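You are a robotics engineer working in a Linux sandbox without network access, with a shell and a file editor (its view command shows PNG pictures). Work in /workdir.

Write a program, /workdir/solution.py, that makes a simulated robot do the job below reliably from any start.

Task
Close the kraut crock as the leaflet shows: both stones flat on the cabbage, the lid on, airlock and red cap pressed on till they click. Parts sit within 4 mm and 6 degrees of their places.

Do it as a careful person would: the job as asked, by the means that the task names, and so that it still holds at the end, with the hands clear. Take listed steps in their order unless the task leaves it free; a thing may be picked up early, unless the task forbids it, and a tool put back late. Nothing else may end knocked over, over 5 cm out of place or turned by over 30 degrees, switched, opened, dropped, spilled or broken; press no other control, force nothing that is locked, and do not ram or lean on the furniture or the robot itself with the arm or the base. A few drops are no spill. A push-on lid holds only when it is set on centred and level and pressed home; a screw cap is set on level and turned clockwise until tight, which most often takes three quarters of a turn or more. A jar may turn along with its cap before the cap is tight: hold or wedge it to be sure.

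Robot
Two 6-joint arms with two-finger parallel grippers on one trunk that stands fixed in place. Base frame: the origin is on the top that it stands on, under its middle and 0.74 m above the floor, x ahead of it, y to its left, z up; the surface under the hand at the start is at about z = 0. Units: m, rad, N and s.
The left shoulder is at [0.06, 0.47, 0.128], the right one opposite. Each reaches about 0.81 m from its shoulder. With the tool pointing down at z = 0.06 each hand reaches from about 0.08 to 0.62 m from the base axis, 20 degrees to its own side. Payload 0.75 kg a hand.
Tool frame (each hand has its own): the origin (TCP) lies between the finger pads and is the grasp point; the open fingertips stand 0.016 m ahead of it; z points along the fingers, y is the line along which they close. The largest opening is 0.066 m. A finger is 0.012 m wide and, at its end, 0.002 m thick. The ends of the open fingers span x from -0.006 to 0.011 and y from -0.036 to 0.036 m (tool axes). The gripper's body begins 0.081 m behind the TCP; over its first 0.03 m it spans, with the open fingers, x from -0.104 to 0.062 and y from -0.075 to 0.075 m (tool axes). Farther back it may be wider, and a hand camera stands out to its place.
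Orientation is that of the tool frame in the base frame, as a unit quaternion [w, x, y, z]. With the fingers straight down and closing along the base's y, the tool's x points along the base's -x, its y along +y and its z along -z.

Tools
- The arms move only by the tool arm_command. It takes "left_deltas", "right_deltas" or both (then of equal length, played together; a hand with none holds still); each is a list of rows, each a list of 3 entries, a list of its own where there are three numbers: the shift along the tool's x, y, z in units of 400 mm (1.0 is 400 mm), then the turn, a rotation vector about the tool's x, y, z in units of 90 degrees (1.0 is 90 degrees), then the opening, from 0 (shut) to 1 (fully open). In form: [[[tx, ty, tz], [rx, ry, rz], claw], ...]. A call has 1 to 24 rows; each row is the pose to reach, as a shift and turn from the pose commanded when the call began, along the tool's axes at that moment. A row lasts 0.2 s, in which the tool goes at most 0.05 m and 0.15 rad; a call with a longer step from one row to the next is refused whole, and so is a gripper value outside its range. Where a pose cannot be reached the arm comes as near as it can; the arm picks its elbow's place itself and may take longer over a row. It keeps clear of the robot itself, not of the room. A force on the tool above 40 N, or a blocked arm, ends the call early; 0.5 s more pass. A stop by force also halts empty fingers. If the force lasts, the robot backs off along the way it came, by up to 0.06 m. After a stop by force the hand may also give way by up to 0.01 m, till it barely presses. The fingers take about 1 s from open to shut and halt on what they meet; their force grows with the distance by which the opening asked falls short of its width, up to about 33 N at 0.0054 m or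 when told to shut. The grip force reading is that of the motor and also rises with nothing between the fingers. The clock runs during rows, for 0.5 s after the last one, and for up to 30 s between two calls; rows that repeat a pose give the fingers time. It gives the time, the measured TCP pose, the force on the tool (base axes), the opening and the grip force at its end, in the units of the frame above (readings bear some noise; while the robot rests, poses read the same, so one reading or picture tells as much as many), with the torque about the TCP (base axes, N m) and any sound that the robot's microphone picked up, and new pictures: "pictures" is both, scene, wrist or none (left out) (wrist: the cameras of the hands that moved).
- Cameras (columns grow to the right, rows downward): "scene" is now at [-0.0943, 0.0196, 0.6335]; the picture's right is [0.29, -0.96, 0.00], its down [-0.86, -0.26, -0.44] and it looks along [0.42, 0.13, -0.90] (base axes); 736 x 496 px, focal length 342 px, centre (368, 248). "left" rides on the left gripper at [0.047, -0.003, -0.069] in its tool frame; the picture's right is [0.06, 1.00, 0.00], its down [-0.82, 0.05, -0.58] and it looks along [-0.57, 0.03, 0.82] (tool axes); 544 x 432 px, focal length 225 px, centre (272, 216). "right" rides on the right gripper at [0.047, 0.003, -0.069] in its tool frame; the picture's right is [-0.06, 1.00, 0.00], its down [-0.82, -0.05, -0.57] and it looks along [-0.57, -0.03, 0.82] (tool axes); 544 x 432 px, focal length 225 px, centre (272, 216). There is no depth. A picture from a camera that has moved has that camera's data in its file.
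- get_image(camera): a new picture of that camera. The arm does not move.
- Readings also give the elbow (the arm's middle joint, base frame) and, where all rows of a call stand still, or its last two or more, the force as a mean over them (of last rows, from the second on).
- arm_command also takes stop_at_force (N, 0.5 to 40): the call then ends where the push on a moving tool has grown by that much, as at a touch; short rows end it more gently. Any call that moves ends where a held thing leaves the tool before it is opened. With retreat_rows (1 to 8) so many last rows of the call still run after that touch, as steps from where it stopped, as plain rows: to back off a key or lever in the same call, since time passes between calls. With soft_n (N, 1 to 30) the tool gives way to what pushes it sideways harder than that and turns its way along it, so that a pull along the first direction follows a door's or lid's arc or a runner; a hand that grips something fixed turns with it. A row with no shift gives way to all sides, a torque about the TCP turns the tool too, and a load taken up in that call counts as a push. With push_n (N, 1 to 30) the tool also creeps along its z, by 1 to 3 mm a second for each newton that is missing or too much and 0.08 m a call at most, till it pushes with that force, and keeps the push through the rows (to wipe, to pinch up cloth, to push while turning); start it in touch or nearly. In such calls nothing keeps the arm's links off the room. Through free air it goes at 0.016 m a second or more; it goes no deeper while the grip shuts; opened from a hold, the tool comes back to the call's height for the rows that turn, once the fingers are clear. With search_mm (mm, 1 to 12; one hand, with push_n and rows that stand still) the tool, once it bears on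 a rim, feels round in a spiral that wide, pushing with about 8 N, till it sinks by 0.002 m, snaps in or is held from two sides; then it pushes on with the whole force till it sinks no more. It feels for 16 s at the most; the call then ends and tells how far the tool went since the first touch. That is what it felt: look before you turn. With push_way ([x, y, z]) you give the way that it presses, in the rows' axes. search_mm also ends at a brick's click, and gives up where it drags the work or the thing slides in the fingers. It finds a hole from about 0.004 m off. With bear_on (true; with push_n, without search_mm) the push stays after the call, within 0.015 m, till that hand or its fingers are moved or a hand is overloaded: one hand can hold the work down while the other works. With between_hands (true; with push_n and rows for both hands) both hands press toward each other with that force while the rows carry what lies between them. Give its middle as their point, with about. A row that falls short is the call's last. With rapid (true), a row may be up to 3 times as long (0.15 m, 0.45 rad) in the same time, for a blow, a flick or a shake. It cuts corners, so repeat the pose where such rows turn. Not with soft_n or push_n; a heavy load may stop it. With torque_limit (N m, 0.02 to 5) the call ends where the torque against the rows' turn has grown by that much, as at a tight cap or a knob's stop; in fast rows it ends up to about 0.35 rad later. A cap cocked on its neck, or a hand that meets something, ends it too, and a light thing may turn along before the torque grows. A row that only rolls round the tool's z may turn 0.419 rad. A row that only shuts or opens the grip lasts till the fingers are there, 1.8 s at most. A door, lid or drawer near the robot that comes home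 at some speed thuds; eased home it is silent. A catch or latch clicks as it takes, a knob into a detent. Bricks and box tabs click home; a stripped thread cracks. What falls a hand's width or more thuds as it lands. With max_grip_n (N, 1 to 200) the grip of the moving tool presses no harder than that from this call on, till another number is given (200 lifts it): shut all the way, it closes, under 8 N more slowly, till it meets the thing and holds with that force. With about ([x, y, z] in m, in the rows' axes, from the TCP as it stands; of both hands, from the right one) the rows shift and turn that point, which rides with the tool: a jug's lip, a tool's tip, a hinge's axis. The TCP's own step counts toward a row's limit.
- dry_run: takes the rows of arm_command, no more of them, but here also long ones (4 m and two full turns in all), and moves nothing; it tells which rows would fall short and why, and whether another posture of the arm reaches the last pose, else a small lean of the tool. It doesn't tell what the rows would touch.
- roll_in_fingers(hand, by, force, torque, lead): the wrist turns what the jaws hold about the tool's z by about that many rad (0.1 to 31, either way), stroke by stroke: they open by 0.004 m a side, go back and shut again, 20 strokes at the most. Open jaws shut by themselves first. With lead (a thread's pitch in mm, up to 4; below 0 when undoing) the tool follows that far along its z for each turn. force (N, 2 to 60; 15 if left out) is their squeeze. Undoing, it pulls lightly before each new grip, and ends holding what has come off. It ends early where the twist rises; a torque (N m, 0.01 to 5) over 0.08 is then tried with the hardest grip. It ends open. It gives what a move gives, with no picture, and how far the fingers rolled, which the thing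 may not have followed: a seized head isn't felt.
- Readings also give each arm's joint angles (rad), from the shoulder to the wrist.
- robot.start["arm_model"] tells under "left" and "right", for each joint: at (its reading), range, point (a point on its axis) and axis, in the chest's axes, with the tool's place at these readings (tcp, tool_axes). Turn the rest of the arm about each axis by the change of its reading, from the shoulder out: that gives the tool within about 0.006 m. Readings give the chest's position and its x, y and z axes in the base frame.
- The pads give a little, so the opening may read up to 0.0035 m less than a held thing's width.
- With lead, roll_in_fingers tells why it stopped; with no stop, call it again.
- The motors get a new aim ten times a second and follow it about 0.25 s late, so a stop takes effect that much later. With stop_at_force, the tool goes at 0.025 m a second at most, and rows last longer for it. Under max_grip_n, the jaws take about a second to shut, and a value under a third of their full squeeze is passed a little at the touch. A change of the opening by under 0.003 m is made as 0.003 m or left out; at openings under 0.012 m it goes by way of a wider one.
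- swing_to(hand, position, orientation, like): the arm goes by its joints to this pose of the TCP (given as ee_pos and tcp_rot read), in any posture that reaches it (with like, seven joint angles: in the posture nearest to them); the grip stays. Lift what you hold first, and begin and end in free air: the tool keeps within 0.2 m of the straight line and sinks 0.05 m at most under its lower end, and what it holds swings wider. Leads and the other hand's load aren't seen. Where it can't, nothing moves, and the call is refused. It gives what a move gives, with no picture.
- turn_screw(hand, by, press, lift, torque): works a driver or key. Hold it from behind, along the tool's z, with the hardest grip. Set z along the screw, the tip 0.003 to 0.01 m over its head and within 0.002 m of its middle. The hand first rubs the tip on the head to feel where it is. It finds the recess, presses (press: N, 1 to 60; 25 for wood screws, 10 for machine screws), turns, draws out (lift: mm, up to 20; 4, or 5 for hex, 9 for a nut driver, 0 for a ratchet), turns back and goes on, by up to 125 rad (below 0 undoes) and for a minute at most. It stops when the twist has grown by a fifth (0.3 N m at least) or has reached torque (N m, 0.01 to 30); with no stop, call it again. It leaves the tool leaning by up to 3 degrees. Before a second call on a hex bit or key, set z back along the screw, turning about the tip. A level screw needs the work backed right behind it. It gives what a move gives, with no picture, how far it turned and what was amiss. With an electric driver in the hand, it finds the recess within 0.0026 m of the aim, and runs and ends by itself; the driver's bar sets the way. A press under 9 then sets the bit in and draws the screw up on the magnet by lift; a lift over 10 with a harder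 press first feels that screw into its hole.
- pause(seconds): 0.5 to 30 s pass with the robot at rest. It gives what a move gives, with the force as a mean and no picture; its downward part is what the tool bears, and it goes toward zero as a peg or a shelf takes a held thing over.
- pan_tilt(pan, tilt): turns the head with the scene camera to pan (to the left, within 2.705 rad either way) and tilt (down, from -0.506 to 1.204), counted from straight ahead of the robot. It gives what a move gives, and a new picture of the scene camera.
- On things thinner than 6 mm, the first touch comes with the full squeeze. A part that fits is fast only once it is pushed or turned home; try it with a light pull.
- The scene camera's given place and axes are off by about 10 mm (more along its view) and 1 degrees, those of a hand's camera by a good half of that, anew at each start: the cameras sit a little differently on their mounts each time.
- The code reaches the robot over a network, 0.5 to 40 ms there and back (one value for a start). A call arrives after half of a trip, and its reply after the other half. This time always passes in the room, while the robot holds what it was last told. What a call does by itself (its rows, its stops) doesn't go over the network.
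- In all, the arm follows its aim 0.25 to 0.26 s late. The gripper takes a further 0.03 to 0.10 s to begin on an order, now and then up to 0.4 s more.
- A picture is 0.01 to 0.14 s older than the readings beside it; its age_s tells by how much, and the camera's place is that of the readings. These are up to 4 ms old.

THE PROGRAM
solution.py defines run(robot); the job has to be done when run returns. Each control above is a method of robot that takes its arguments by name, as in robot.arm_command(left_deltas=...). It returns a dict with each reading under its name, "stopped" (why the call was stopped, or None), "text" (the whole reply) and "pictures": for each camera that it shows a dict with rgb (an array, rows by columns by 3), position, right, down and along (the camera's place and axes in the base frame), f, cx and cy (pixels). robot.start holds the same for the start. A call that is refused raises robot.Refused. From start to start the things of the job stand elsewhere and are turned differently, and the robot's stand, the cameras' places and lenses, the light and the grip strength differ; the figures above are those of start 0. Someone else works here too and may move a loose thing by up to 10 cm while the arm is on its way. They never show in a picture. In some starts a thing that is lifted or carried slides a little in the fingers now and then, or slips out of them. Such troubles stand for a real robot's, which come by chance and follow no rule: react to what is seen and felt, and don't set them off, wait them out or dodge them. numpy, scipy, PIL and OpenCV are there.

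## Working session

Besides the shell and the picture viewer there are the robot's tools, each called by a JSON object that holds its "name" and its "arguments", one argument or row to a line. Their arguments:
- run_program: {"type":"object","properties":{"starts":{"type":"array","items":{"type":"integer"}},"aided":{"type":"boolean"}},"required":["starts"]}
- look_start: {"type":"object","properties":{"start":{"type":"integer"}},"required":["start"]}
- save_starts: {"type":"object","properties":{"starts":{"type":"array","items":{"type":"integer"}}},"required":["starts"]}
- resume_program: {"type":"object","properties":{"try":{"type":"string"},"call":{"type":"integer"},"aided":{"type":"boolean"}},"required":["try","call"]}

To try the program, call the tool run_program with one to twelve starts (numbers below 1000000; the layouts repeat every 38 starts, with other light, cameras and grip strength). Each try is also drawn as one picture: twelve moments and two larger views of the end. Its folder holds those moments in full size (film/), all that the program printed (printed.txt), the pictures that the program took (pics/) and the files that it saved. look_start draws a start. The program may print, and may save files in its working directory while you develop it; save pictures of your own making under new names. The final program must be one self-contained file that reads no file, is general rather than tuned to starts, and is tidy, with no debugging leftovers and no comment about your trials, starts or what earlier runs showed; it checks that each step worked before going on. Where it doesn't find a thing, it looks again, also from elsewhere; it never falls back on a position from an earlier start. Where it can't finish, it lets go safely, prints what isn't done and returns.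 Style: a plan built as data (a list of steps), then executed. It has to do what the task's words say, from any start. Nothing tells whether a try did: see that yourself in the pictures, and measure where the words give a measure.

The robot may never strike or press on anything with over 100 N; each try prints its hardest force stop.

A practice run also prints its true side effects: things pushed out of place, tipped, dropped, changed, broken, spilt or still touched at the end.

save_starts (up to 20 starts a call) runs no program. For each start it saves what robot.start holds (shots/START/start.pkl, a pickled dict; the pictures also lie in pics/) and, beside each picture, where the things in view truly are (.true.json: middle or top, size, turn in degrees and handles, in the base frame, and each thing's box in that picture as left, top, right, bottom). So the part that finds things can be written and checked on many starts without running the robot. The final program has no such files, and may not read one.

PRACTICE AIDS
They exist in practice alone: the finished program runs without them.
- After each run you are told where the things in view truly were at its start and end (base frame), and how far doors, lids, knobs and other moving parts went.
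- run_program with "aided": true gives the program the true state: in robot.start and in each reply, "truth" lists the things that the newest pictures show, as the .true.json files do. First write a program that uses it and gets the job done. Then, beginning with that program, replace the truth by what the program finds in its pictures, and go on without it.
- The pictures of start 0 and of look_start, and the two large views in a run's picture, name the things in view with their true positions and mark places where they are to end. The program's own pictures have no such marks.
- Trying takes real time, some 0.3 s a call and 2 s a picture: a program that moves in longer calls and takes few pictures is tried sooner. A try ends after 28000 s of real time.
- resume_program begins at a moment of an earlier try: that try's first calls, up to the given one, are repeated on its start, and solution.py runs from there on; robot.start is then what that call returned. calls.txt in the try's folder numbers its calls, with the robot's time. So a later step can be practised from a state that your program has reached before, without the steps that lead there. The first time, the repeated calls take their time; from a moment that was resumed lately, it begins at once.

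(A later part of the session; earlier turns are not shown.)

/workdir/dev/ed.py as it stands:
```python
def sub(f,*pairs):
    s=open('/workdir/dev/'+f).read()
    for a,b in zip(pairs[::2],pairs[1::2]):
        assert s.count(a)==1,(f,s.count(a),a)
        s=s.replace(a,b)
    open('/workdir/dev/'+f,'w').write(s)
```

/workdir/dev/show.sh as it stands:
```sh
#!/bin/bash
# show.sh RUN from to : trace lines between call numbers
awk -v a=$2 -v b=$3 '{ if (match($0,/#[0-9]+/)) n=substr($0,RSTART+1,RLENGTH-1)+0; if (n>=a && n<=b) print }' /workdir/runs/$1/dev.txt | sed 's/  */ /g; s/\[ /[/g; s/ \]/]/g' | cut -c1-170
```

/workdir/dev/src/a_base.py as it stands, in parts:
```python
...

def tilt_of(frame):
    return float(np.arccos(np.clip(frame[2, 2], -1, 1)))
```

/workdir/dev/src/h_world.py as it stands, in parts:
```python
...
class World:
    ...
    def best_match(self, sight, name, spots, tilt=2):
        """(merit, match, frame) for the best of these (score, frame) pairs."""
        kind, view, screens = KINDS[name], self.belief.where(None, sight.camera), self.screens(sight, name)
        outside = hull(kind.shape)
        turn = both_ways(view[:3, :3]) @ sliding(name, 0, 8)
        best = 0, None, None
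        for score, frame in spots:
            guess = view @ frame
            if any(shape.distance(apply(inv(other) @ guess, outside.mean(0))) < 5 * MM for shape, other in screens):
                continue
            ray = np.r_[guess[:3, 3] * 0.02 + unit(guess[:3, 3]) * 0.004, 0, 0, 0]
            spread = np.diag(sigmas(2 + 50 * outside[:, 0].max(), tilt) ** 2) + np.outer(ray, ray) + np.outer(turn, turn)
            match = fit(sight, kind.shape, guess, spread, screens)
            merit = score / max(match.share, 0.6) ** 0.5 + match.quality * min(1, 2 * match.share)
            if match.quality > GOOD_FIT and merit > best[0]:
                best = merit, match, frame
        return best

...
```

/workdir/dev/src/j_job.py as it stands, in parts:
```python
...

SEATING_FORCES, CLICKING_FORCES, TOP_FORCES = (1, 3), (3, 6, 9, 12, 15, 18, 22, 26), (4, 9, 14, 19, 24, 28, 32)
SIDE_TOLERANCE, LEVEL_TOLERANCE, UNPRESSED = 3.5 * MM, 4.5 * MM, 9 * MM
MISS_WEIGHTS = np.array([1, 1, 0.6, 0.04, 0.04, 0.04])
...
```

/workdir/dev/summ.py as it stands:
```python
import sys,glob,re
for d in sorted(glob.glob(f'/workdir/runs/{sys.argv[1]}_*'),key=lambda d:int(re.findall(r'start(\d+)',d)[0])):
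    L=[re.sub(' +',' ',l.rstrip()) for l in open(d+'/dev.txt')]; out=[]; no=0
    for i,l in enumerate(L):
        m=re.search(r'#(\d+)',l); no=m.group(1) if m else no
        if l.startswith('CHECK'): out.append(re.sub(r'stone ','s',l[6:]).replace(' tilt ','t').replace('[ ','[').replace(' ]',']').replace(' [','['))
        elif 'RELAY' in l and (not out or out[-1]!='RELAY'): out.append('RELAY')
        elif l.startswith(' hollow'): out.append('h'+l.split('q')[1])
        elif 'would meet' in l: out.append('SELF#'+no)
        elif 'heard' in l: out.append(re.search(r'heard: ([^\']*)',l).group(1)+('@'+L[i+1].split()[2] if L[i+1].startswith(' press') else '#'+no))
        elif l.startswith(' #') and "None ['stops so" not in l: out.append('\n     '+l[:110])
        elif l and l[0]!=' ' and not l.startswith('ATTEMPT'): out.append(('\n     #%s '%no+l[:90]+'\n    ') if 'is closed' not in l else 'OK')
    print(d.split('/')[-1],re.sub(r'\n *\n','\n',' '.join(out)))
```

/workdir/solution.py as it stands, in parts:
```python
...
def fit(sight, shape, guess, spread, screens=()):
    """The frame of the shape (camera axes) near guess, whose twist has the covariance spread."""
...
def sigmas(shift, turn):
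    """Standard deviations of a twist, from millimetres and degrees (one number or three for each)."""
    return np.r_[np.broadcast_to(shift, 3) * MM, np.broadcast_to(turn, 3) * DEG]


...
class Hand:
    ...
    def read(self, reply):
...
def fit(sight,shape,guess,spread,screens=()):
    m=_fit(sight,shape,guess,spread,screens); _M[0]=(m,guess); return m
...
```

{"name": "run_program", "arguments": {
  "starts": [24,17,18,22,23,26,27,29,32,33,35,30],
  "aided": true
}}

```text
start 24: the program ran to its end; ended at 382 s after 225 calls; force stops 0; side effects: none; picture: runs/020_start24/film.png
truly, at the start (base frame, m): kraut crock middle [0.251, 0.007, 0.063], turned -1.0 degrees; weight stone middle [0.098, 0.278, 0.017], turned 12.0 degrees; weight stone middle [0.328, 0.365, 0.017], turned 120.0 degrees; crock lid middle [0.432, -0.138, 0.02], turned -12.0 degrees; airlock middle [0.168, -0.363, 0.016], turned 75.0 degrees; airlock cap middle [0.199, -0.185, 0.007], turned 129.0 degrees; drilled block middle [0.282, -0.352, 0.014], turned -109.0 degrees; kraut crock leaflet middle [0.652, -0.018, 0.133], turned -93.0 degrees
truly, at the end (base frame, m): kraut crock middle [0.251, 0.007, 0.063], turned -1.0 degrees; crock lid middle [0.25, 0.006, 0.137], turned -11.0 degrees; airlock middle [0.25, 0.006, 0.174], turned 36.0 degrees; airlock cap middle [0.25, 0.006, 0.209], turned 54.0 degrees; drilled block middle [0.282, -0.352, 0.014], turned -109.0 degrees
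The crock is closed.

start 17: the program ran to its end; ended at 327 s after 189 calls; force stops 0; side effects: none; picture: runs/020_start17/film.png
truly, at the start (base frame, m): kraut crock middle [0.388, 0.009, 0.063], turned 97.0 degrees; weight stone middle [0.186, 0.087, 0.017], turned -82.0 degrees; weight stone middle [0.079, 0.285, 0.017], turned -30.0 degrees; crock lid middle [0.401, -0.214, 0.02], turned -18.0 degrees; airlock middle [0.349, -0.481, 0.016], turned -28.0 degrees; airlock cap middle [0.188, -0.101, 0.007], turned -57.0 degrees; drilled block middle [0.366, -0.393, 0.014], turned -84.0 degrees; kraut crock leaflet middle [0.622, -0.108, 0.133], turned -80.0 degrees
truly, at the end (base frame, m): kraut crock middle [0.388, 0.009, 0.063], turned 97.0 degrees; crock lid middle [0.386, 0.01, 0.137], turned -104.0 degrees; airlock middle [0.386, 0.01, 0.174], turned -163.0 degrees; airlock cap middle [0.386, 0.01, 0.209], turned -72.0 degrees; drilled block middle [0.366, -0.393, 0.014], turned -84.0 degrees
The crock is closed.

start 18: the program ran to its end; ended at 339 s after 206 calls; force stops 0; side effects: none; picture: runs/020_start18/film.png
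truly, at the start (base frame, m): kraut crock middle [0.338, -0.002, 0.063], turned -105.0 degrees; weight stone middle [0.121, 0.049, 0.017], turned 104.0 degrees; weight stone middle [0.218, 0.354, 0.017], turned 67.0 degrees; crock lid middle [0.163, -0.274, 0.02], turned -103.0 degrees; airlock middle [0.474, -0.358, 0.016], turned 92.0 degrees; airlock cap middle [0.338, -0.187, 0.007], turned -140.0 degrees; drilled block middle [0.324, -0.376, 0.014], turned -86.0 degrees; kraut crock leaflet middle [0.616, 0.087, 0.133], turned -88.0 degrees
truly, at the end (base frame, m): kraut crock middle [0.338, -0.002, 0.063], turned -105.0 degrees; weight stone middle [0.33, -0.037, 0.089], turned 165.0 degrees; weight stone middle [0.348, 0.033, 0.089], turned -15.0 degrees; crock lid middle [0.338, -0.004, 0.137], turned 21.0 degrees; airlock middle [0.338, -0.004, 0.174], turned -60.0 degrees; airlock cap middle [0.338, -0.004, 0.209], turned 146.0 degrees; drilled block middle [0.324, -0.376, 0.014], turned -86.0 degrees
The crock is closed.

start 22: the program ran to its end; ended at 344 s after 204 calls; force stops 0; side effects: none; picture: runs/020_start22/film.png
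truly, at the start (base frame, m): kraut crock middle [0.412, -0.005, 0.063], turned -85.0 degrees; weight stone middle [0.212, 0.078, 0.017], turned 104.0 degrees; weight stone middle [0.341, 0.297, 0.017], turned 25.0 degrees; crock lid middle [0.3, -0.263, 0.02], turned 177.0 degrees; airlock middle [0.08, -0.274, 0.016], turned 110.0 degrees; airlock cap middle [0.17, -0.077, 0.007], turned -175.0 degrees; kraut crock leaflet middle [0.622, -0.037, 0.133], turned -89.0 degrees; drilled block middle [0.294, -0.436, 0.014], turned -90.0 degrees
truly, at the end (base frame, m): kraut crock middle [0.412, -0.005, 0.063], turned -85.0 degrees; weight stone middle [0.389, -0.031, 0.089], turned 137.0 degrees; weight stone middle [0.436, 0.02, 0.089], turned -45.0 degrees; crock lid middle [0.411, -0.006, 0.137], turned -59.0 degrees; airlock middle [0.411, -0.006, 0.174], turned -39.0 degrees; airlock cap middle [0.411, -0.006, 0.209], turned 95.0 degrees; drilled block middle [0.294, -0.436, 0.014], turned -90.0 degrees
The crock is closed.

start 23: the program ran to its end; ended at 343 s after 190 calls; force stops 0; side effects: none; picture: runs/020_start23/film.png
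truly, at the start (base frame, m): kraut crock middle [0.238, -0.017, 0.063], turned -98.0 degrees; weight stone middle [0.464, 0.07, 0.017], turned -144.0 degrees; weight stone middle [0.185, 0.294, 0.017], turned -140.0 degrees; crock lid middle [0.349, -0.227, 0.02], turned -89.0 degrees; airlock middle [0.18, -0.162, 0.016], turned -45.0 degrees; airlock cap middle [0.424, -0.382, 0.007], turned -88.0 degrees; kraut crock leaflet middle [0.65, -0.047, 0.133], turned -95.0 degrees; drilled block middle [0.259, -0.38, 0.014], turned -97.0 degrees
truly, at the end (base frame, m): kraut crock middle [0.238, -0.017, 0.063], turned -98.0 degrees; weight stone middle [0.203, -0.026, 0.089], turned 105.0 degrees; weight stone middle [0.271, -0.008, 0.089], turned -75.0 degrees; crock lid middle [0.239, -0.019, 0.137], turned 62.0 degrees; airlock middle [0.239, -0.019, 0.174], turned -33.0 degrees; airlock cap middle [0.239, -0.019, 0.209], turned -133.0 degrees; drilled block middle [0.259, -0.38, 0.014], turned -97.0 degrees
The crock is closed.

start 26: the program ran to its end; ended at 329 s after 185 calls; force stops 0; side effects: none; picture: runs/020_start26/film.png
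truly, at the start (base frame, m): kraut crock middle [0.142, 0.132, 0.063], turned -170.0 degrees; weight stone middle [-0.031, 0.264, 0.017], turned -61.0 degrees; weight stone middle [0.274, 0.337, 0.017], turned 94.0 degrees; crock lid middle [0.263, -0.048, 0.02], turned 5.0 degrees; airlock middle [0.329, -0.283, 0.016], turned -154.0 degrees; airlock cap middle [0.099, -0.266, 0.007], turned 26.0 degrees; kraut crock leaflet middle [0.49, 0.201, 0.133], turned -84.0 degrees; drilled block middle [0.231, -0.221, 0.014], turned -85.0 degrees
truly, at the end (base frame, m): kraut crock middle [0.142, 0.132, 0.063], turned -170.0 degrees; crock lid middle [0.142, 0.13, 0.137], turned 95.0 degrees; airlock middle [0.142, 0.13, 0.174], turned -60.0 degrees; airlock cap middle [0.142, 0.13, 0.209], turned 130.0 degrees; drilled block middle [0.231, -0.221, 0.014], turned -85.0 degrees; kraut crock leaflet middle [0.49, 0.201, 0.133], turned -84.0 degrees
The crock is closed.

start 27: the program ran to its end; ended at 299 s after 176 calls; force stops 0; side effects: none; picture: runs/020_start27/film.png
truly, at the start (base frame, m): kraut crock middle [0.36, -0.054, 0.063], turned 143.0 degrees; weight stone middle [0.385, 0.15, 0.017], turned -72.0 degrees; weight stone middle [0.191, 0.274, 0.017], turned -144.0 degrees; crock lid middle [0.309, -0.272, 0.02], turned -86.0 degrees; airlock middle [0.386, -0.42, 0.016], turned 55.0 degrees; airlock cap middle [0.157, -0.268, 0.007], turned -42.0 degrees; drilled block middle [0.29, -0.429, 0.014], turned -92.0 degrees; kraut crock leaflet middle [0.623, -0.094, 0.133], turned -103.0 degrees
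truly, at the end (base frame, m): kraut crock middle [0.36, -0.054, 0.063], turned 143.0 degrees; weight stone middle [0.391, -0.034, 0.089], turned -60.0 degrees; weight stone middle [0.33, -0.071, 0.089], turned 121.0 degrees; crock lid middle [0.359, -0.055, 0.137], turned -171.0 degrees; airlock middle [0.359, -0.055, 0.174], turned -179.0 degrees; airlock cap middle [0.359, -0.055, 0.21], turned -165.0 degrees; drilled block middle [0.29, -0.429, 0.014], turned -92.0 degrees
The crock is closed.

start 29: the program ran to its end; ended at 330 s after 208 calls; force stops 0; side effects: none; picture: runs/020_start29/film.png
truly, at the start (base frame, m): kraut crock middle [0.214, 0.02, 0.063], turned -23.0 degrees; weight stone middle [0.337, 0.406, 0.017], turned -34.0 degrees; weight stone middle [0.202, 0.277, 0.017], turned -92.0 degrees; crock lid middle [0.358, -0.201, 0.02], turned -81.0 degrees; airlock middle [0.186, -0.31, 0.016], turned 171.0 degrees; airlock cap middle [0.186, -0.146, 0.007], turned -23.0 degrees; drilled block middle [0.283, -0.356, 0.014], turned -90.0 degrees; kraut crock leaflet middle [0.627, 0.024, 0.133], turned -98.0 degrees
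truly, at the end (base frame, m): kraut crock middle [0.215, 0.019, 0.063], turned -23.0 degrees; crock lid middle [0.216, 0.018, 0.137], turned 72.0 degrees; airlock middle [0.216, 0.018, 0.174], turned -45.0 degrees; airlock cap middle [0.216, 0.018, 0.209], turned -64.0 degrees; drilled block middle [0.283, -0.356, 0.014], turned -90.0 degrees
The crock is closed.

start 32: the program ran to its end; ended at 282 s after 165 calls; force stops 0; side effects: none; picture: runs/020_start32/film.png
truly, at the start (base frame, m): kraut crock middle [0.399, 0.001, 0.063], turned 88.0 degrees; weight stone middle [0.214, 0.157, 0.017], turned -10.0 degrees; weight stone middle [0.239, 0.325, 0.017], turned 10.0 degrees; crock lid middle [0.19, -0.121, 0.02], turned -88.0 degrees; airlock middle [0.453, -0.243, 0.016], turned -108.0 degrees; airlock cap middle [0.059, -0.224, 0.007], turned -78.0 degrees; drilled block middle [0.332, -0.377, 0.014], turned -87.0 degrees; kraut crock leaflet middle [0.657, -0.087, 0.133], turned -81.0 degrees
truly, at the end (base frame, m): kraut crock middle [0.399, 0.001, 0.063], turned 88.0 degrees; weight stone middle [0.43, 0.019, 0.089], turned -60.0 degrees; weight stone middle [0.366, -0.016, 0.089], turned 120.0 degrees; crock lid middle [0.399, 0.0, 0.137], turned 2.0 degrees; airlock middle [0.399, 0.0, 0.174], turned -166.0 degrees; airlock cap middle [0.399, 0.0, 0.209], turned 129.0 degrees; drilled block middle [0.332, -0.377, 0.014], turned -87.0 degrees
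The crock is closed.

start 33: the program ran to its end; ended at 330 s after 195 calls; force stops 0; side effects: none; picture: runs/020_start33/film.png
truly, at the start (base frame, m): kraut crock middle [0.18, 0.073, 0.063], turned 177.0 degrees; weight stone middle [0.152, 0.23, 0.017], turned 3.0 degrees; weight stone middle [0.383, 0.193, 0.017], turned -176.0 degrees; crock lid middle [0.175, -0.116, 0.02], turned -83.0 degrees; airlock middle [0.409, -0.323, 0.016], turned -30.0 degrees; airlock cap middle [0.196, -0.321, 0.007], turned 23.0 degrees; drilled block middle [0.291, -0.281, 0.014], turned -89.0 degrees; kraut crock leaflet middle [0.626, 0.162, 0.133], turned -88.0 degrees
truly, at the end (base frame, m): kraut crock middle [0.18, 0.073, 0.063], turned 177.0 degrees; crock lid middle [0.18, 0.071, 0.137], turned -142.0 degrees; airlock middle [0.18, 0.071, 0.174], turned -61.0 degrees; airlock cap middle [0.18, 0.071, 0.209], turned -82.0 degrees; drilled block middle [0.291, -0.281, 0.014], turned -89.0 degrees
The crock is closed.

start 35: the program ran to its end; ended at 360 s after 202 calls; force stops 0; side effects: none; picture: runs/020_start35/film.png
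truly, at the start (base frame, m): kraut crock middle [0.384, 0.032, 0.063], turned 116.0 degrees; weight stone middle [0.165, 0.129, 0.017], turned 43.0 degrees; weight stone middle [0.289, 0.379, 0.017], turned -110.0 degrees; crock lid middle [0.359, -0.175, 0.02], turned 180.0 degrees; airlock middle [0.237, -0.407, 0.016], turned 10.0 degrees; airlock cap middle [0.218, -0.336, 0.007], turned -86.0 degrees; drilled block middle [0.309, -0.322, 0.014], turned -89.0 degrees; kraut crock leaflet middle [0.637, 0.018, 0.133], turned -98.0 degrees
truly, at the end (base frame, m): kraut crock middle [0.384, 0.032, 0.063], turned 116.0 degrees; crock lid middle [0.383, 0.031, 0.137], turned 120.0 degrees; airlock middle [0.383, 0.031, 0.174], turned -175.0 degrees; airlock cap middle [0.383, 0.031, 0.209], turned 36.0 degrees; drilled block middle [0.309, -0.322, 0.014], turned -89.0 degrees
The crock is closed.

start 30: the program ran to its end; ended at 429 s after 241 calls; force stops 0; side effects: none; picture: runs/020_start30/film.png
truly, at the start (base frame, m): kraut crock middle [0.401, -0.129, 0.063], turned 93.0 degrees; weight stone middle [0.275, 0.076, 0.017], turned 1.0 degrees; weight stone middle [0.441, 0.066, 0.017], turned 106.0 degrees; crock lid middle [0.149, -0.147, 0.02], turned 74.0 degrees; airlock middle [0.285, -0.495, 0.016], turned -3.0 degrees; airlock cap middle [0.104, -0.342, 0.007], turned 7.0 degrees; drilled block middle [0.298, -0.366, 0.014], turned -90.0 degrees; kraut crock leaflet middle [0.608, -0.112, 0.133], turned -90.0 degrees
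truly, at the end (base frame, m): kraut crock middle [0.401, -0.13, 0.063], turned 93.0 degrees; weight stone middle [0.425, -0.153, 0.089], turned -134.0 degrees; crock lid middle [0.399, -0.131, 0.137], turned 164.0 degrees; airlock middle [0.399, -0.131, 0.174], turned -62.0 degrees; airlock cap middle [0.399, -0.131, 0.209], turned 97.0 degrees; drilled block middle [0.298, -0.366, 0.014], turned -90.0 degrees
The crock is closed.
```

```bash
cd /workdir/dev; cp -r src src_020; python summ.py 020 | cut -c1-220
```

```text
020_start17 s1[0.9 -1.1 0.]t0.6 s2[-1.5 -1.5 0.6]t1.2 lid[-0.6 -0.6 1.4]t0.5 snap@15 h0.00 cap[-0.2 0. -0.2]t0.3 snap@24 OK
020_start18 
     #11 stone 1: the stone 1 is not seen where it should be
     s1[-0.3 0.9 -0.8]t0.8 s2[0.1 -0.2 0.]t0.7 lid[0. 0.3 1.2]t0.1 snap@18 h0.34 cap[-0.1 0.2 -0.9]t0.8 snap@32 OK
020_start22 s1[0.9 -0.8 -0.2]t0.3 s2[1.8 -0.5 0.7]t0.3 lid[-0.3 0.4 0.8]t0.5 RELAY 
      #124 arm_command stopped in row 8 (right hand): the held thing left the tool; the commanded pose is now the m 
     #124 airlock: the right hand was stopped: stopped in row 8 (right hand): the held thing left th
     snap@18 h0.28 cap[-0.4 -0.1 -0.7]t0.5 snap@24 OK
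020_start23 s1[-0.8 -0.5 -0.9]t0.6 s2[-1.1 -0.8 0.4]t1.2 lid[-1.1 0.7 2.2]t0.2 RELAY snap@18 h0.28 cap[0.3 -0.1 -0.5]t0.7 snap@19 OK
020_start24 s1[-0.4 -0.6 0.3]t1.0 s2[0.4 0.2 -0.9]t0.2 lid[1.5 -0.1 1.]t0.7 RELAY SELF#118 SELF#121 RELAY snap@15 h0.27 cap[-0.4 -0.5 -1.]t0.5 snap@19 OK
020_start26 
     #11 stone 1: the stone 1 is not seen where it should be
     s1[0.1 -0.6 0.1]t0.2 s2[0.3 0.5 0.1]t1.0 lid[-1.2 -0.8 1.6]t0.3 snap@18 h0.47 cap[0.1 -0.5 -0.2]t0.5 snap@19 OK
020_start27 s1[2.2 0.8 0.2]t0.7 s2[1.7 0.1 0.1]t0.8 
     #80 lid: the lid is not seen where it should be
     lid[-0.7 0.5 1.3]t0.3 snap@15 h0.35 snap#174 OK
020_start29 
     #9 stone 1: the stone 1 is not seen where it should be
     s1[-0.6 0.8 -0.1]t1.2 s2[0.7 -0. 0.2]t1.0 lid[-0.1 -1.3 1.8]t1.0 snap@15 h0.32 cap[0. -0.3 -0.4]t0.2 snap@19 OK
020_start30 s1[0.5 1.2 -0.3]t0.3 RELAY 
     #40 stone 2: the stone 2 is not seen where it should be
     RELAY s2[-0.5 1.6 0.3]t1.3 lid[-0.6 0.1 0.3]t0.1 RELAY snap@18 SELF#195 SELF#198 SELF#201 h0.21 cap[-0.1 -0. -2.5]t0.2 snap@24 OK
020_start32 s1[-1.6 -1. -0.6]t0.5 s2[0.5 -0.9 1.3]t1.1 lid[0.3 -1.1 0.2]t0.5 snap@18 h0.34 snap@15 OK
020_start33 
     #11 stone 1: the stone 1 is not seen where it should be
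     s1[0.2 -0.3 0.1]t0.6 s2[-0.5 -1.8 1.5]t0.8 lid[0.1 -0. 2.3]t0.5 snap@18 h0.33 cap[-0.4 0. -0.5]t0.6 snap@24 OK
020_start35 s1[0.5 -0.6 -0.1]t0.8 s2[0. -0.3 -0.5]t0.4 lid[-1. 0.6 1.6]t0.4 RELAY snap@18 h0.03 cap[0.5 -0.6 -0.3]t0.5 snap@19 OK
```

```bash
cd /workdir/dev; ./show.sh 020_start18 180 210
```

```text
 see #180 r cap True q0.90 sh0.60 sur [0 0] [-0. -0. -0.1 0. -0. -0.] true [339 -4 220] t1 err [-4.7 -1.1 -1.4]
 see #180 r lid True q0.83 sh0.51 sur [2 2] [-0.3 -0.2 -0.4 0. -0.1 -0.1] true [339 -4 137] t0 err [-4.7 -1.6 -0.5]
 see #180 r airlock True q0.81 sh0.64 sur [1 1] [-0. 0. 0.1 -0.4 0.3 0.4] true [339 -4 174] t0 err [-4.8 -1.2 0.2]
 press #181 3 miss [-0.4 0.2 5.9 -0.2 0. 0.] F [3.1 2.8 2.] o37.5
 press #182 6 miss [-0.5 -0.1 0.9 -0.3 0.2 -0.1] F [1.6 4.9 0.5] o37.5
 press #183 9 miss [-0.3 0. -1.2 -0.2 0.2 -0.] F [1.5 3.9 10.3] o37.5
 press #184 12 miss [-0.4 -0.1 -1.3 0. 0.1 0.] F [1. 3.6 12.7] o37.5
 press #185 15 miss [-0.6 -0.4 -1.4 -0.1 0. -0.1] F [0.7 1.4 10.6] o37.5
 press #186 0 miss [0.1 0.3 0.4 0. -0. -0.] F [0.3 0.5 1.5] o37.5
 grip #187 60.0 -> 60.5 0.0
 move #188 r [324.3 -27.4 282.5] miss [-1.2 -0.5 -1.3 0.1 -0.1 -0.1] F [-0.8 0.9 -0.8] o60.5
 see #189 r cap True q0.93 sh1.00 sur [0 0] [0.2 0.9 -0.7 0.8 -0.2 -0.2] true [339 -4 210] t0 err [-5.5 -1.4 -1.2]
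 see #189 r lid True q0.83 sh0.58 sur [4 4] [0.7 0.3 -2.1 -0.1 -0.1 -0.2] true [339 -4 137] t0 err [-4.8 -1.7 -0.5]
 see #189 r airlock True q0.75 sh0.58 sur [7 7] [0.8 0.2 1. -1.8 0.8 1.] true [339 -4 174] t0 err [-4.9 -1.2 0.2]
CHECK cap [-0.1 0.2 -0.9] tilt 0.8
 travel #190 r [334.4 -8.3 266.9] [1.03, 0.44, 0.86, 0.03, 1.48, 0.01] miss [5. -11. 28. -5. -21. -3.]
 see #191 r cap True q0.91 sh1.00 sur [0 0] [-0.3 0.1 -0.1 0.3 0.1 0.2] true [339 -4 210] t0 err [-4.5 -1.4 -1.6]
 see #191 r lid True q0.81 sh0.51 sur [1 1] [-0.3 0.3 -0.9 -0. -0.2 -0.2] true [339 -4 137] t0 err [-4.8 -1.7 -0.5]
 see #191 r airlock True q0.71 sh0.53 sur [3 3] [-0.2 0.9 -0.4 -1.2 0.1 0.] true [339 -4 174] t0 err [-4.8 -1.3 0.2]
 move #192 r [333. -7.8 236.9] miss [1.9 0.1 0.7 0.3 -0.3 -0.3] F [3.4 5.1 2.] o0.0
 see #193 r cap True q0.86 sh0.79 sur [1 1] [0.2 0.2 0.5 -0.9 -0.3 -0.4] true [339 -4 210] t0 err [-4.5 -1. -2.1]
 see #193 r lid True q0.81 sh0.51 sur [0 0] [0.1 0.1 -0.3 -0.1 -0. -0.1] true [339 -4 137] t0 err [-4.9 -1.7 -0.5]
 see #193 r airlock True q0.76 sh0.59 sur [2 2] [0.4 -0.5 0.7 -0.2 0.5 0.8] true [339 -4 174] t0 err [-4.9 -1.3 0.2]
 move #194 r [333. -7.6 236.8] miss [-0.1 0.4 0.4 0.3 0.3 0.2] F [-0.4 -0.3 -0.2] o0.0
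 see #195 r cap True q0.86 sh0.79 sur [0 0] [-0.2 0. 0. -0.1 -0.2 -0.4] true [339 -4 210] t0 err [-4.3 -1. -2.1]
 see #195 r lid True q0.80 sh0.51 sur [0 0] [-0.1 0. -0.2 -0.1 -0.1 -0.1] true [339 -4 137] t0 err [-4.9 -1.8 -0.5]
 see #195 r airlock True q0.78 sh0.57 sur [3 3] [0.1 -1.3 1.6 0.3 0.4 0.6] true [339 -4 174] t0 err [-4.9 -1.3 0.2]
 move #196 r [333.1 -7.6 230.9] miss [1.1 -0.2 2.1 -0. -0.3 0.1] F [2.8 4.6 4.1] o0.0
 press #197 4 miss [-0.2 -2.1 1.8 -0.2 -0.1 0.2] F [0.7 0.3 2.2] o0.0
 press #198 9 miss [-0.3 -2.3 1.5 -0.3 -0.1 0.2] F [0.1 0.4 5.5] o0.0
 press #199 14 miss [-0.2 -2.4 1. -0.5 0.1 0.1] F [0.6 2.8 13.1] o0.0
 press #200 19 miss [-0.3 -2.5 0.9 -0.4 -0.1 0.1] F [1.2 2. 16.] o0.0
 press #201 24 miss [-0.4 -2.6 0.9 -0.2 -0.1 0.2] F [4.9 7.2 21.1] o0.0
 press #202 28 miss [-0.7 -2.6 0.8 -0.1 -0.2 0.1] F [2.2 2.5 19.7] o0.0
 #203 arm_command None ['heard: snap']
 press #203 32 miss [-0.9 -2. 0.3 -0.2 -0.1 0.2] F [5.4 8.4 24.1] o0.0
 press #204 0 miss [-0.7 -0.5 0.8 -0.2 0. 0.1] F [0.4 -0.9 -0.9] o0.0
 move #205 r [333.1 -7.6 270.9] miss [-2.5 -1.7 -1. -0.2 0.2 0.3] F [-2.7 -5.4 -3.2] o0.0
 travel #206 r [279.5 -469.4 281.1] [-0.01, -0.45, 1.82, 0.02, 1.73, 0.01] miss [-1. -1. 8. -0. -7. 3.]
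The crock is closed.
```

View /workdir/runs/020_start18/film.png

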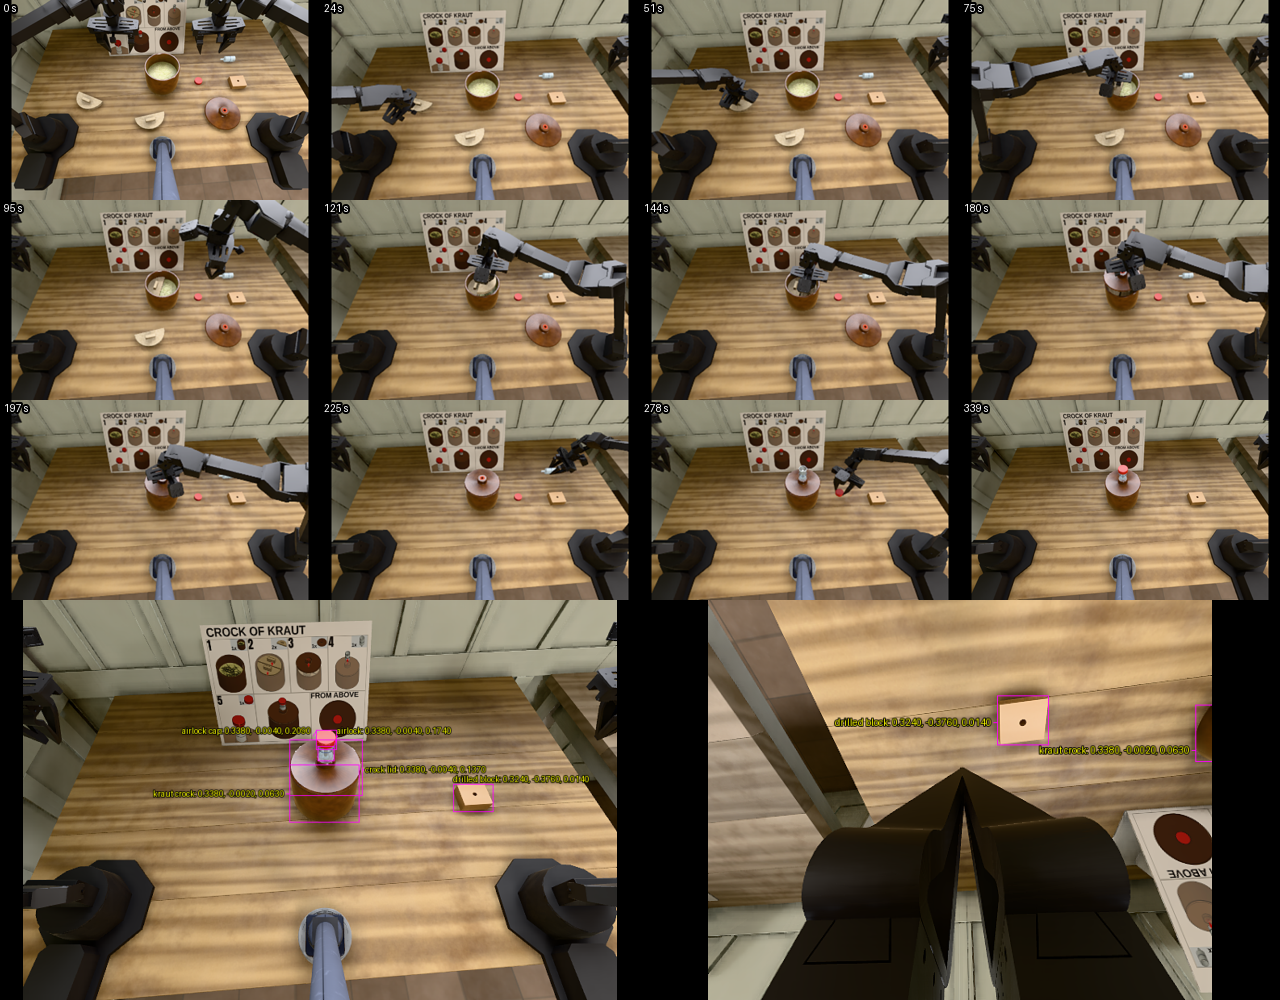

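```bash
cd /workdir/dev; cat > /tmp/e.py <<'E'
from ed import sub
sub('src/j_job.py', "SEATING_FORCES, CLICKING_FORCES, TOP_FORCES = (1, 3), (3, 6, 9, 12, 15, 18, 22, 26), (4, 9, 14, 19, 24, 28, 32)\n",
 "SEATING_FORCES = (1, 3)\nCLICKING_FORCES = (3, 6, 9, 12, 15, 18, 22, 26)\nTOP_FORCES = (4, 9, 14, 19, 24, 28, 32, 36, 40)\n")
sub('src/a_base.py', '''def tilt_of(frame):
    return float(np.arccos(np.clip(frame[2, 2], -1, 1)))


''', '')
E
grep -n "tilt_of\|wrapped(" src/*.py *.py | head; PYTHONPATH=. python /tmp/e.py; ./build.sh; awk 'length>120{print FILENAME": "FNR}' ../solution.py
```

```text
src/a_base.py:113:def wrapped(angle):
src/a_base.py:117:def tilt_of(frame):
e3.py:42:            t=min(ts,key=lambda t:norm(t['centre']-c)); print('    TRUE',n,np.array(t['centre'])*1e3,'tilt',t['tilt'],'| belief-true',(c-t['centre'])*1e3,'tilt %.1f'%(tilt_of(W)/DEG))
e3lib.py:47:            t=min(ts,key=lambda t:norm(t['centre']-c)); print('    TRUE',n,np.array(t['centre'])*1e3,'tilt',t['tilt'],'| belief-true',(c-t['centre'])*1e3,'tilt %.1f'%(tilt_of(W)/DEG))
t26.py:30:    return ' | '.join(out)+' %.1fs r%.2f yaw%.0f'%(dt,norm(t['centre'][:2]),wrapped(t['yaw']*DEG-bearing(t['centre'])+np.pi/2)/DEG)
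../solution.py: 1082Traceback (most recent call last):
  File "/tmp/e.py", line 4, in <module>
    sub('src/a_base.py', '''def tilt_of(frame):
    ~~~^^^^^^^^^^^^^^^^^^^^^^^^^^^^^^^^^^^^^^^^
        return float(np.arccos(np.clip(frame[2, 2], -1, 1)))
        ^^^^^^^^^^^^^^^^^^^^^^^^^^^^^^^^^^^^^^^^^^^^^^^^^^^^
    
    
    
    
    ''', '')
    ^^^^^^^^
  File "/workdir/dev/ed.py", line 4, in sub
    assert s.count(a)==1,(f,s.count(a),a)
           ^^^^^^^^^^^^^
AssertionError: ('src/a_base.py', 0, 'def tilt_of(frame):\n    return float(np.arccos(np.clip(frame[2, 2], -1, 1)))\n\n\n')
```

```bash
cd /workdir/dev; cat > /tmp/e.py <<'E'
from ed import sub
s=open('src/a_base.py').read()
s=s[:s.index('def wrapped')].rstrip('\n')+'\n\n'
open('src/a_base.py','w').write(s)
sub('src/h_world.py', """            spread = np.diag(sigmas(2 + 50 * outside[:, 0].max(), tilt) ** 2) + np.outer(ray, ray) + np.outer(turn, turn)
            match = fit(sight, kind.shape, guess, spread, screens)
""", """            spread = np.diag(sigmas(2 + 50 * outside[:, 0].max(), tilt) ** 2) + np.outer(turn, turn)
            match = fit(sight, kind.shape, guess, spread + np.outer(ray, ray), screens)
""")
E
PYTHONPATH=. python /tmp/e.py; ./build.sh; awk 'length>120{print FILENAME": "FNR}' ../solution.py; grep -n -B3 "^# -----" ../solution.py | head -70
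```

```text
12-MM = 0.001
13-
14-
15:# ---------------------------------------------------------------- the plan
--
39-]
40-
41-
42:# ---------------------------------------------------------------- geometry
--
110-    return float(np.arctan2(vector[1], vector[0]))
111-
112-
113:# ---------------------------------------------------------------- shapes of the parts
--
271-MAST_FOOT_ZONE = Turned([(0, 0), (49, 0), (49, 46), (44, 57), (33, 62), (0, 62)])
272-
273-
274:# ---------------------------------------------------------------- fitting a shape to a picture
--
471-    return max(matches, key=worth)
472-
473-
474:# ---------------------------------------------------------------- kinematics of an arm
--
561-        groups = ((6, finger), (6, finger * [1, -1, 1]), (6, PALM_BALLS), (2, FOREARM_BALLS), (1, UPPER_ARM_BALLS))
562-        return np.concatenate([apply(frames[link], balls[:, :3]) for link, balls in groups], axis=-2)
563-
564:# ---------------------------------------------------------------- what is known of where things are
--
657-        self.covariance = (self.covariance + self.covariance.T) / 2
658-
659-
660:# ---------------------------------------------------------------- the robot: hands and cameras
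--
843-        return sight
844-
845-
846:# ---------------------------------------------------------------- the things on the table
--
923-}
924-
925-
926:# ---------------------------------------------------------------- finding a thing anywhere on the table
--
991-    return pose(turns, middle + twists[:, :3])
992-
993-
994:# ---------------------------------------------------------------- keeping track of the things
--
1125-                self.detect_at_crock(sight, step)
1126-
1127-
1128:# ---------------------------------------------------------------- choosing grips and ways
--
1279-                self.costs[seat], self.first[seat], self.stops[seat] = costs[seat], (take + lay).argmin(), spot
1280-
1281-
1282:# ---------------------------------------------------------------- the job
```

{"name": "run_program", "arguments": {
  "starts": [1002,1004,1005,1008,1010,1012,1016,1019,1022,1028,1031,1033]
}}

```text
start 1002: the program ran to its end; ended at 378 s after 209 calls; force stops 0; side effects: none; picture: runs/021_start1002/film.png
truly, at the start (base frame, m): kraut crock middle [0.334, -0.109, 0.063], turned -158.0 degrees; weight stone middle [0.15, 0.105, 0.017], turned -56.0 degrees; weight stone middle [0.197, 0.33, 0.017], turned -24.0 degrees; crock lid middle [0.117, -0.274, 0.02], turned 18.0 degrees; airlock middle [0.256, -0.297, 0.016], turned -91.0 degrees; airlock cap middle [0.471, -0.31, 0.007], turned 119.0 degrees; drilled block middle [0.345, -0.418, 0.014], turned -84.0 degrees; kraut crock leaflet middle [0.581, 0.077, 0.133], turned -68.0 degrees
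truly, at the end (base frame, m): kraut crock middle [0.334, -0.11, 0.063], turned -158.0 degrees; crock lid middle [0.332, -0.11, 0.137], turned 119.0 degrees; airlock middle [0.332, -0.11, 0.174], turned 93.0 degrees; airlock cap middle [0.332, -0.11, 0.209], turned -168.0 degrees; drilled block middle [0.345, -0.418, 0.014], turned -84.0 degrees
The crock is closed.

start 1004: the program ran to its end; ended at 288 s after 165 calls; force stops 0; side effects: none; picture: runs/021_start1004/film.png
truly, at the start (base frame, m): kraut crock middle [0.29, -0.077, 0.063], turned -82.0 degrees; weight stone middle [0.248, 0.113, 0.017], turned 115.0 degrees; weight stone middle [0.182, 0.33, 0.017], turned -66.0 degrees; crock lid middle [0.304, -0.286, 0.02], turned -82.0 degrees; airlock middle [0.423, -0.411, 0.016], turned 159.0 degrees; airlock cap middle [0.174, -0.377, 0.007], turned -133.0 degrees; kraut crock leaflet middle [0.605, -0.092, 0.133], turned -74.0 degrees; drilled block middle [0.325, -0.437, 0.014], turned -85.0 degrees
truly, at the end (base frame, m): kraut crock middle [0.29, -0.077, 0.063], turned -82.0 degrees; weight stone middle [0.314, -0.053, 0.089], turned -45.0 degrees; weight stone middle [0.266, -0.102, 0.089], turned 135.0 degrees; crock lid middle [0.289, -0.079, 0.137], turned -153.0 degrees; airlock middle [0.289, -0.079, 0.174], turned 177.0 degrees; airlock cap middle [0.289, -0.079, 0.209], turned 136.0 degrees; drilled block middle [0.325, -0.437, 0.014], turned -85.0 degrees
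The crock is closed.

start 1005: the program ran to its end; ended at 350 s after 201 calls; force stops 0; side effects: none; picture: runs/021_start1005/film.png
truly, at the start (base frame, m): kraut crock middle [0.388, 0.009, 0.063], turned 97.0 degrees; weight stone middle [0.186, 0.087, 0.017], turned -82.0 degrees; weight stone middle [0.079, 0.285, 0.017], turned -30.0 degrees; crock lid middle [0.401, -0.214, 0.02], turned -18.0 degrees; airlock middle [0.349, -0.481, 0.016], turned -28.0 degrees; airlock cap middle [0.188, -0.101, 0.007], turned -57.0 degrees; drilled block middle [0.366, -0.393, 0.014], turned -84.0 degrees; kraut crock leaflet middle [0.622, -0.108, 0.133], turned -80.0 degrees
truly, at the end (base frame, m): kraut crock middle [0.388, 0.01, 0.063], turned 97.0 degrees; crock lid middle [0.387, 0.01, 0.137], turned -106.0 degrees; airlock middle [0.387, 0.01, 0.174], turned -169.0 degrees; airlock cap middle [0.387, 0.01, 0.209], turned -71.0 degrees; drilled block middle [0.366, -0.393, 0.014], turned -84.0 degrees
stone 1: the stone 1 is not seen where it should be
The crock is closed.

start 1008: the program ran to its end; ended at 334 s after 184 calls; force stops 0; side effects: none; picture: runs/021_start1008/film.png
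truly, at the start (base frame, m): kraut crock middle [0.297, -0.066, 0.063], turned 41.0 degrees; weight stone middle [0.342, 0.179, 0.017], turned -75.0 degrees; weight stone middle [0.158, 0.269, 0.017], turned -32.0 degrees; crock lid middle [0.293, -0.303, 0.02], turned -93.0 degrees; airlock middle [0.104, -0.183, 0.016], turned 39.0 degrees; airlock cap middle [0.067, -0.342, 0.007], turned 33.0 degrees; kraut crock leaflet middle [0.56, -0.007, 0.133], turned -74.0 degrees; drilled block middle [0.31, -0.458, 0.014], turned -86.0 degrees
truly, at the end (base frame, m): kraut crock middle [0.297, -0.066, 0.063], turned 41.0 degrees; weight stone middle [0.321, -0.041, 0.089], turned -43.0 degrees; weight stone middle [0.274, -0.09, 0.089], turned 137.0 degrees; crock lid middle [0.298, -0.068, 0.137], turned 47.0 degrees; airlock middle [0.298, -0.068, 0.174], turned -61.0 degrees; airlock cap middle [0.298, -0.068, 0.209], turned -132.0 degrees; drilled block middle [0.31, -0.458, 0.014], turned -86.0 degrees
stone 2: the stone 2 is not seen where it should be
The crock is closed.

start 1010: the program did not end by itself; ended at 181 s after 110 calls; force stops 0; side effects: kraut airlock is still touched; picture: runs/021_start1010/film.png
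truly, at the start (base frame, m): kraut crock middle [0.412, -0.005, 0.063], turned -85.0 degrees; weight stone middle [0.212, 0.078, 0.017], turned 104.0 degrees; weight stone middle [0.341, 0.297, 0.017], turned 25.0 degrees; crock lid middle [0.3, -0.263, 0.02], turned 177.0 degrees; airlock middle [0.08, -0.274, 0.016], turned 110.0 degrees; airlock cap middle [0.17, -0.077, 0.007], turned -175.0 degrees; kraut crock leaflet middle [0.622, -0.037, 0.133], turned -89.0 degrees; drilled block middle [0.294, -0.436, 0.014], turned -90.0 degrees
truly, at the end (base frame, m): kraut crock middle [0.412, -0.005, 0.063], turned -85.0 degrees; weight stone middle [0.381, -0.023, 0.089], turned 121.0 degrees; weight stone middle [0.44, 0.015, 0.089], turned -59.0 degrees; crock lid middle [0.412, -0.005, 0.137], turned -72.0 degrees; airlock middle [0.079, -0.275, 0.057], turned 54.0 degrees; airlock cap middle [0.17, -0.077, 0.007], turned -175.0 degrees; drilled block middle [0.294, -0.436, 0.014], turned -90.0 degrees

start 1012: the program ran to its end; ended at 361 s after 210 calls; force stops 0; side effects: none; picture: runs/021_start1012/film.png
truly, at the start (base frame, m): kraut crock middle [0.251, 0.007, 0.063], turned -1.0 degrees; weight stone middle [0.098, 0.278, 0.017], turned 12.0 degrees; weight stone middle [0.328, 0.365, 0.017], turned 120.0 degrees; crock lid middle [0.432, -0.138, 0.02], turned -12.0 degrees; airlock middle [0.168, -0.363, 0.016], turned 75.0 degrees; airlock cap middle [0.199, -0.185, 0.007], turned 129.0 degrees; drilled block middle [0.282, -0.352, 0.014], turned -109.0 degrees; kraut crock leaflet middle [0.652, -0.018, 0.133], turned -93.0 degrees
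truly, at the end (base frame, m): kraut crock middle [0.251, 0.007, 0.063], turned -1.0 degrees; crock lid middle [0.25, 0.006, 0.137], turned -30.0 degrees; airlock middle [0.25, 0.006, 0.174], turned 31.0 degrees; airlock cap middle [0.25, 0.006, 0.209], turned 53.0 degrees; drilled block middle [0.282, -0.352, 0.014], turned -109.0 degrees
The crock is closed.

start 1016: the program ran to its end; ended at 326 s after 191 calls; force stops 0; side effects: none; picture: runs/021_start1016/film.png
truly, at the start (base frame, m): kraut crock middle [0.304, -0.093, 0.063], turned -97.0 degrees; weight stone middle [0.184, 0.104, 0.017], turned -149.0 degrees; weight stone middle [0.221, 0.267, 0.017], turned 34.0 degrees; crock lid middle [0.396, -0.327, 0.02], turned -68.0 degrees; airlock middle [0.099, -0.26, 0.016], turned -106.0 degrees; airlock cap middle [0.173, -0.403, 0.007], turned -88.0 degrees; kraut crock leaflet middle [0.596, -0.102, 0.133], turned -80.0 degrees; drilled block middle [0.315, -0.486, 0.014], turned -83.0 degrees
truly, at the end (base frame, m): kraut crock middle [0.304, -0.093, 0.063], turned -97.0 degrees; weight stone middle [0.269, -0.089, 0.089], turned 89.0 degrees; crock lid middle [0.303, -0.094, 0.137], turned 67.0 degrees; airlock middle [0.303, -0.094, 0.174], turned 179.0 degrees; airlock cap middle [0.303, -0.094, 0.209], turned 78.0 degrees; drilled block middle [0.315, -0.486, 0.014], turned -83.0 degrees
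stone 2: the stone 2 is not seen where it should be
The crock is closed.

start 1019: the program ran to its end; ended at 370 s after 219 calls; force stops 0; side effects: none; picture: runs/021_start1019/film.png
truly, at the start (base frame, m): kraut crock middle [0.413, -0.009, 0.063], turned 90.0 degrees; weight stone middle [0.211, -0.086, 0.017], turned -67.0 degrees; weight stone middle [0.401, -0.299, 0.017], turned -55.0 degrees; crock lid middle [0.062, 0.199, 0.02], turned 166.0 degrees; airlock middle [0.235, 0.205, 0.016], turned 78.0 degrees; airlock cap middle [0.356, 0.355, 0.007], turned 136.0 degrees; drilled block middle [0.167, 0.358, 0.014], turned 94.0 degrees
truly, at the end (base frame, m): kraut crock middle [0.413, -0.009, 0.063], turned 90.0 degrees; crock lid middle [0.412, -0.008, 0.137], turned 90.0 degrees; airlock middle [0.412, -0.008, 0.174], turned 166.0 degrees; airlock cap middle [0.412, -0.008, 0.209], turned -164.0 degrees; drilled block middle [0.167, 0.358, 0.014], turned 94.0 degrees
stone 2: the stone 2 does not sit right
The crock is closed.

start 1022: the program ran to its end; ended at 309 s after 176 calls; force stops 0; side effects: none; picture: runs/021_start1022/film.png
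truly, at the start (base frame, m): kraut crock middle [0.37, 0.204, 0.063], turned 50.0 degrees; weight stone middle [0.127, 0.131, 0.017], turned -144.0 degrees; weight stone middle [0.214, 0.476, 0.017], turned 117.0 degrees; crock lid middle [0.29, -0.065, 0.02], turned -76.0 degrees; airlock middle [0.378, -0.334, 0.016], turned -72.0 degrees; airlock cap middle [0.068, -0.093, 0.007], turned -137.0 degrees; drilled block middle [0.425, -0.262, 0.014], turned -128.0 degrees; kraut crock leaflet middle [0.635, 0.063, 0.133], turned -85.0 degrees
truly, at the end (base frame, m): kraut crock middle [0.37, 0.204, 0.063], turned 50.0 degrees; crock lid middle [0.37, 0.203, 0.137], turned -106.0 degrees; airlock middle [0.37, 0.203, 0.174], turned 138.0 degrees; airlock cap middle [0.37, 0.203, 0.209], turned 43.0 degrees; drilled block middle [0.425, -0.262, 0.014], turned -128.0 degrees
The crock is closed.

start 1028: the program ran to its end; ended at 346 s after 199 calls; force stops 0; side effects: none; picture: runs/021_start1028/film.png
truly, at the start (base frame, m): kraut crock middle [0.28, 0.017, 0.063], turned 178.0 degrees; weight stone middle [0.374, 0.223, 0.017], turned 75.0 degrees; weight stone middle [0.19, 0.304, 0.017], turned 145.0 degrees; crock lid middle [0.238, -0.224, 0.02], turned -35.0 degrees; airlock middle [0.381, -0.47, 0.016], turned 107.0 degrees; airlock cap middle [0.164, -0.384, 0.007], turned 4.0 degrees; kraut crock leaflet middle [0.612, 0.099, 0.133], turned -80.0 degrees; drilled block middle [0.343, -0.383, 0.014], turned -86.0 degrees
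truly, at the end (base frame, m): kraut crock middle [0.28, 0.017, 0.063], turned 178.0 degrees; crock lid middle [0.28, 0.016, 0.137], turned -125.0 degrees; airlock middle [0.28, 0.016, 0.174], turned -51.0 degrees; airlock cap middle [0.28, 0.016, 0.209], turned 171.0 degrees; drilled block middle [0.343, -0.383, 0.014], turned -86.0 degrees
stone 1: the left hand was stopped: stopped in row 6 (left hand): the held thing left the tool; the commanded pose is now the measured one
The crock is closed.

start 1031: the program ran to its end; ended at 350 s after 200 calls; force stops 0; side effects: none; picture: runs/021_start1031/film.png
truly, at the start (base frame, m): kraut crock middle [0.271, 0.089, 0.063], turned -104.0 degrees; weight stone middle [0.349, 0.24, 0.017], turned -11.0 degrees; weight stone middle [0.311, 0.386, 0.017], turned 8.0 degrees; crock lid middle [0.202, -0.11, 0.02], turned 4.0 degrees; airlock middle [0.17, -0.36, 0.016], turned 107.0 degrees; airlock cap middle [0.361, -0.129, 0.007], turned -88.0 degrees; drilled block middle [0.284, -0.278, 0.014], turned -91.0 degrees; kraut crock leaflet middle [0.639, 0.024, 0.133], turned -84.0 degrees
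truly, at the end (base frame, m): kraut crock middle [0.271, 0.089, 0.063], turned -104.0 degrees; crock lid middle [0.271, 0.087, 0.137], turned 78.0 degrees; airlock middle [0.271, 0.087, 0.174], turned -70.0 degrees; airlock cap middle [0.271, 0.087, 0.209], turned -163.0 degrees; drilled block middle [0.284, -0.278, 0.014], turned -91.0 degrees
The crock is closed.

start 1033: the program ran to its end; ended at 337 s after 212 calls; force stops 0; side effects: none; picture: runs/021_start1033/film.png
truly, at the start (base frame, m): kraut crock middle [0.346, -0.01, 0.063], turned -79.0 degrees; weight stone middle [0.081, 0.135, 0.017], turned 121.0 degrees; weight stone middle [0.369, 0.173, 0.017], turned -179.0 degrees; crock lid middle [0.312, -0.259, 0.02], turned 158.0 degrees; airlock middle [0.036, -0.265, 0.016], turned -13.0 degrees; airlock cap middle [0.113, -0.137, 0.007], turned 78.0 degrees; kraut crock leaflet middle [0.599, 0.0, 0.133], turned -89.0 degrees; drilled block middle [0.293, -0.439, 0.014], turned -87.0 degrees
truly, at the end (base frame, m): kraut crock middle [0.346, -0.01, 0.063], turned -79.0 degrees; weight stone middle [0.319, -0.033, 0.089], turned 135.0 degrees; weight stone middle [0.369, 0.015, 0.089], turned -45.0 degrees; crock lid middle [0.345, -0.011, 0.137], turned 71.0 degrees; airlock middle [0.345, -0.011, 0.174], turned -172.0 degrees; airlock cap middle [0.345, -0.011, 0.209], turned -44.0 degrees; drilled block middle [0.293, -0.439, 0.014], turned -87.0 degrees
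stone 1: the left hand was stopped: stopped in row 7 (left hand): the held thing left the tool; the commanded pose is now the measured one
The crock is closed.
```

```bash
cd /workdir/runs/021_start1010; ls -la . | head -20; cat printed.txt | tail -30; tail -5 calls.txt | cut -c1-400; ls -la pics | tail -5
```

```text
total 1600
drwxr-xr-x  4 agent agent    4096 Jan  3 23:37 .
drwxr-xr-x 83 agent agent    4096 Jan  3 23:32 ..
-rw-r--r--  1 agent agent    2368 Jan  1  1970 calls.txt
drwxr-xr-x  2 agent agent    4096 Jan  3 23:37 film
-rw-r--r--  1 agent agent 1529907 Jan  1  1970 film.png
drwxr-xr-x  2 agent agent    4096 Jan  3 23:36 pics
-rw-r--r--  1 agent agent       0 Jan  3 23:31 printed.txt
-rw-r--r--  1 agent agent   83957 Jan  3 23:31 solution.py
106 176.5 s arm_command
107 176.6 s get_image
108 179.1 s arm_command
109 180.8 s arm_command
110 180.8 s get_image
-rw-r--r-- 1 agent agent 333257 Jan  1  1970 126_right.png
-rw-r--r-- 1 agent agent    196 Jan  1  1970 128_right.json
-rw-r--r-- 1 agent agent 333318 Jan  1  1970 128_right.png
-rw-r--r-- 1 agent agent    200 Jan  1  1970 131_right.json
-rw-r--r-- 1 agent agent 335317 Jan  1  1970 131_right.png
```

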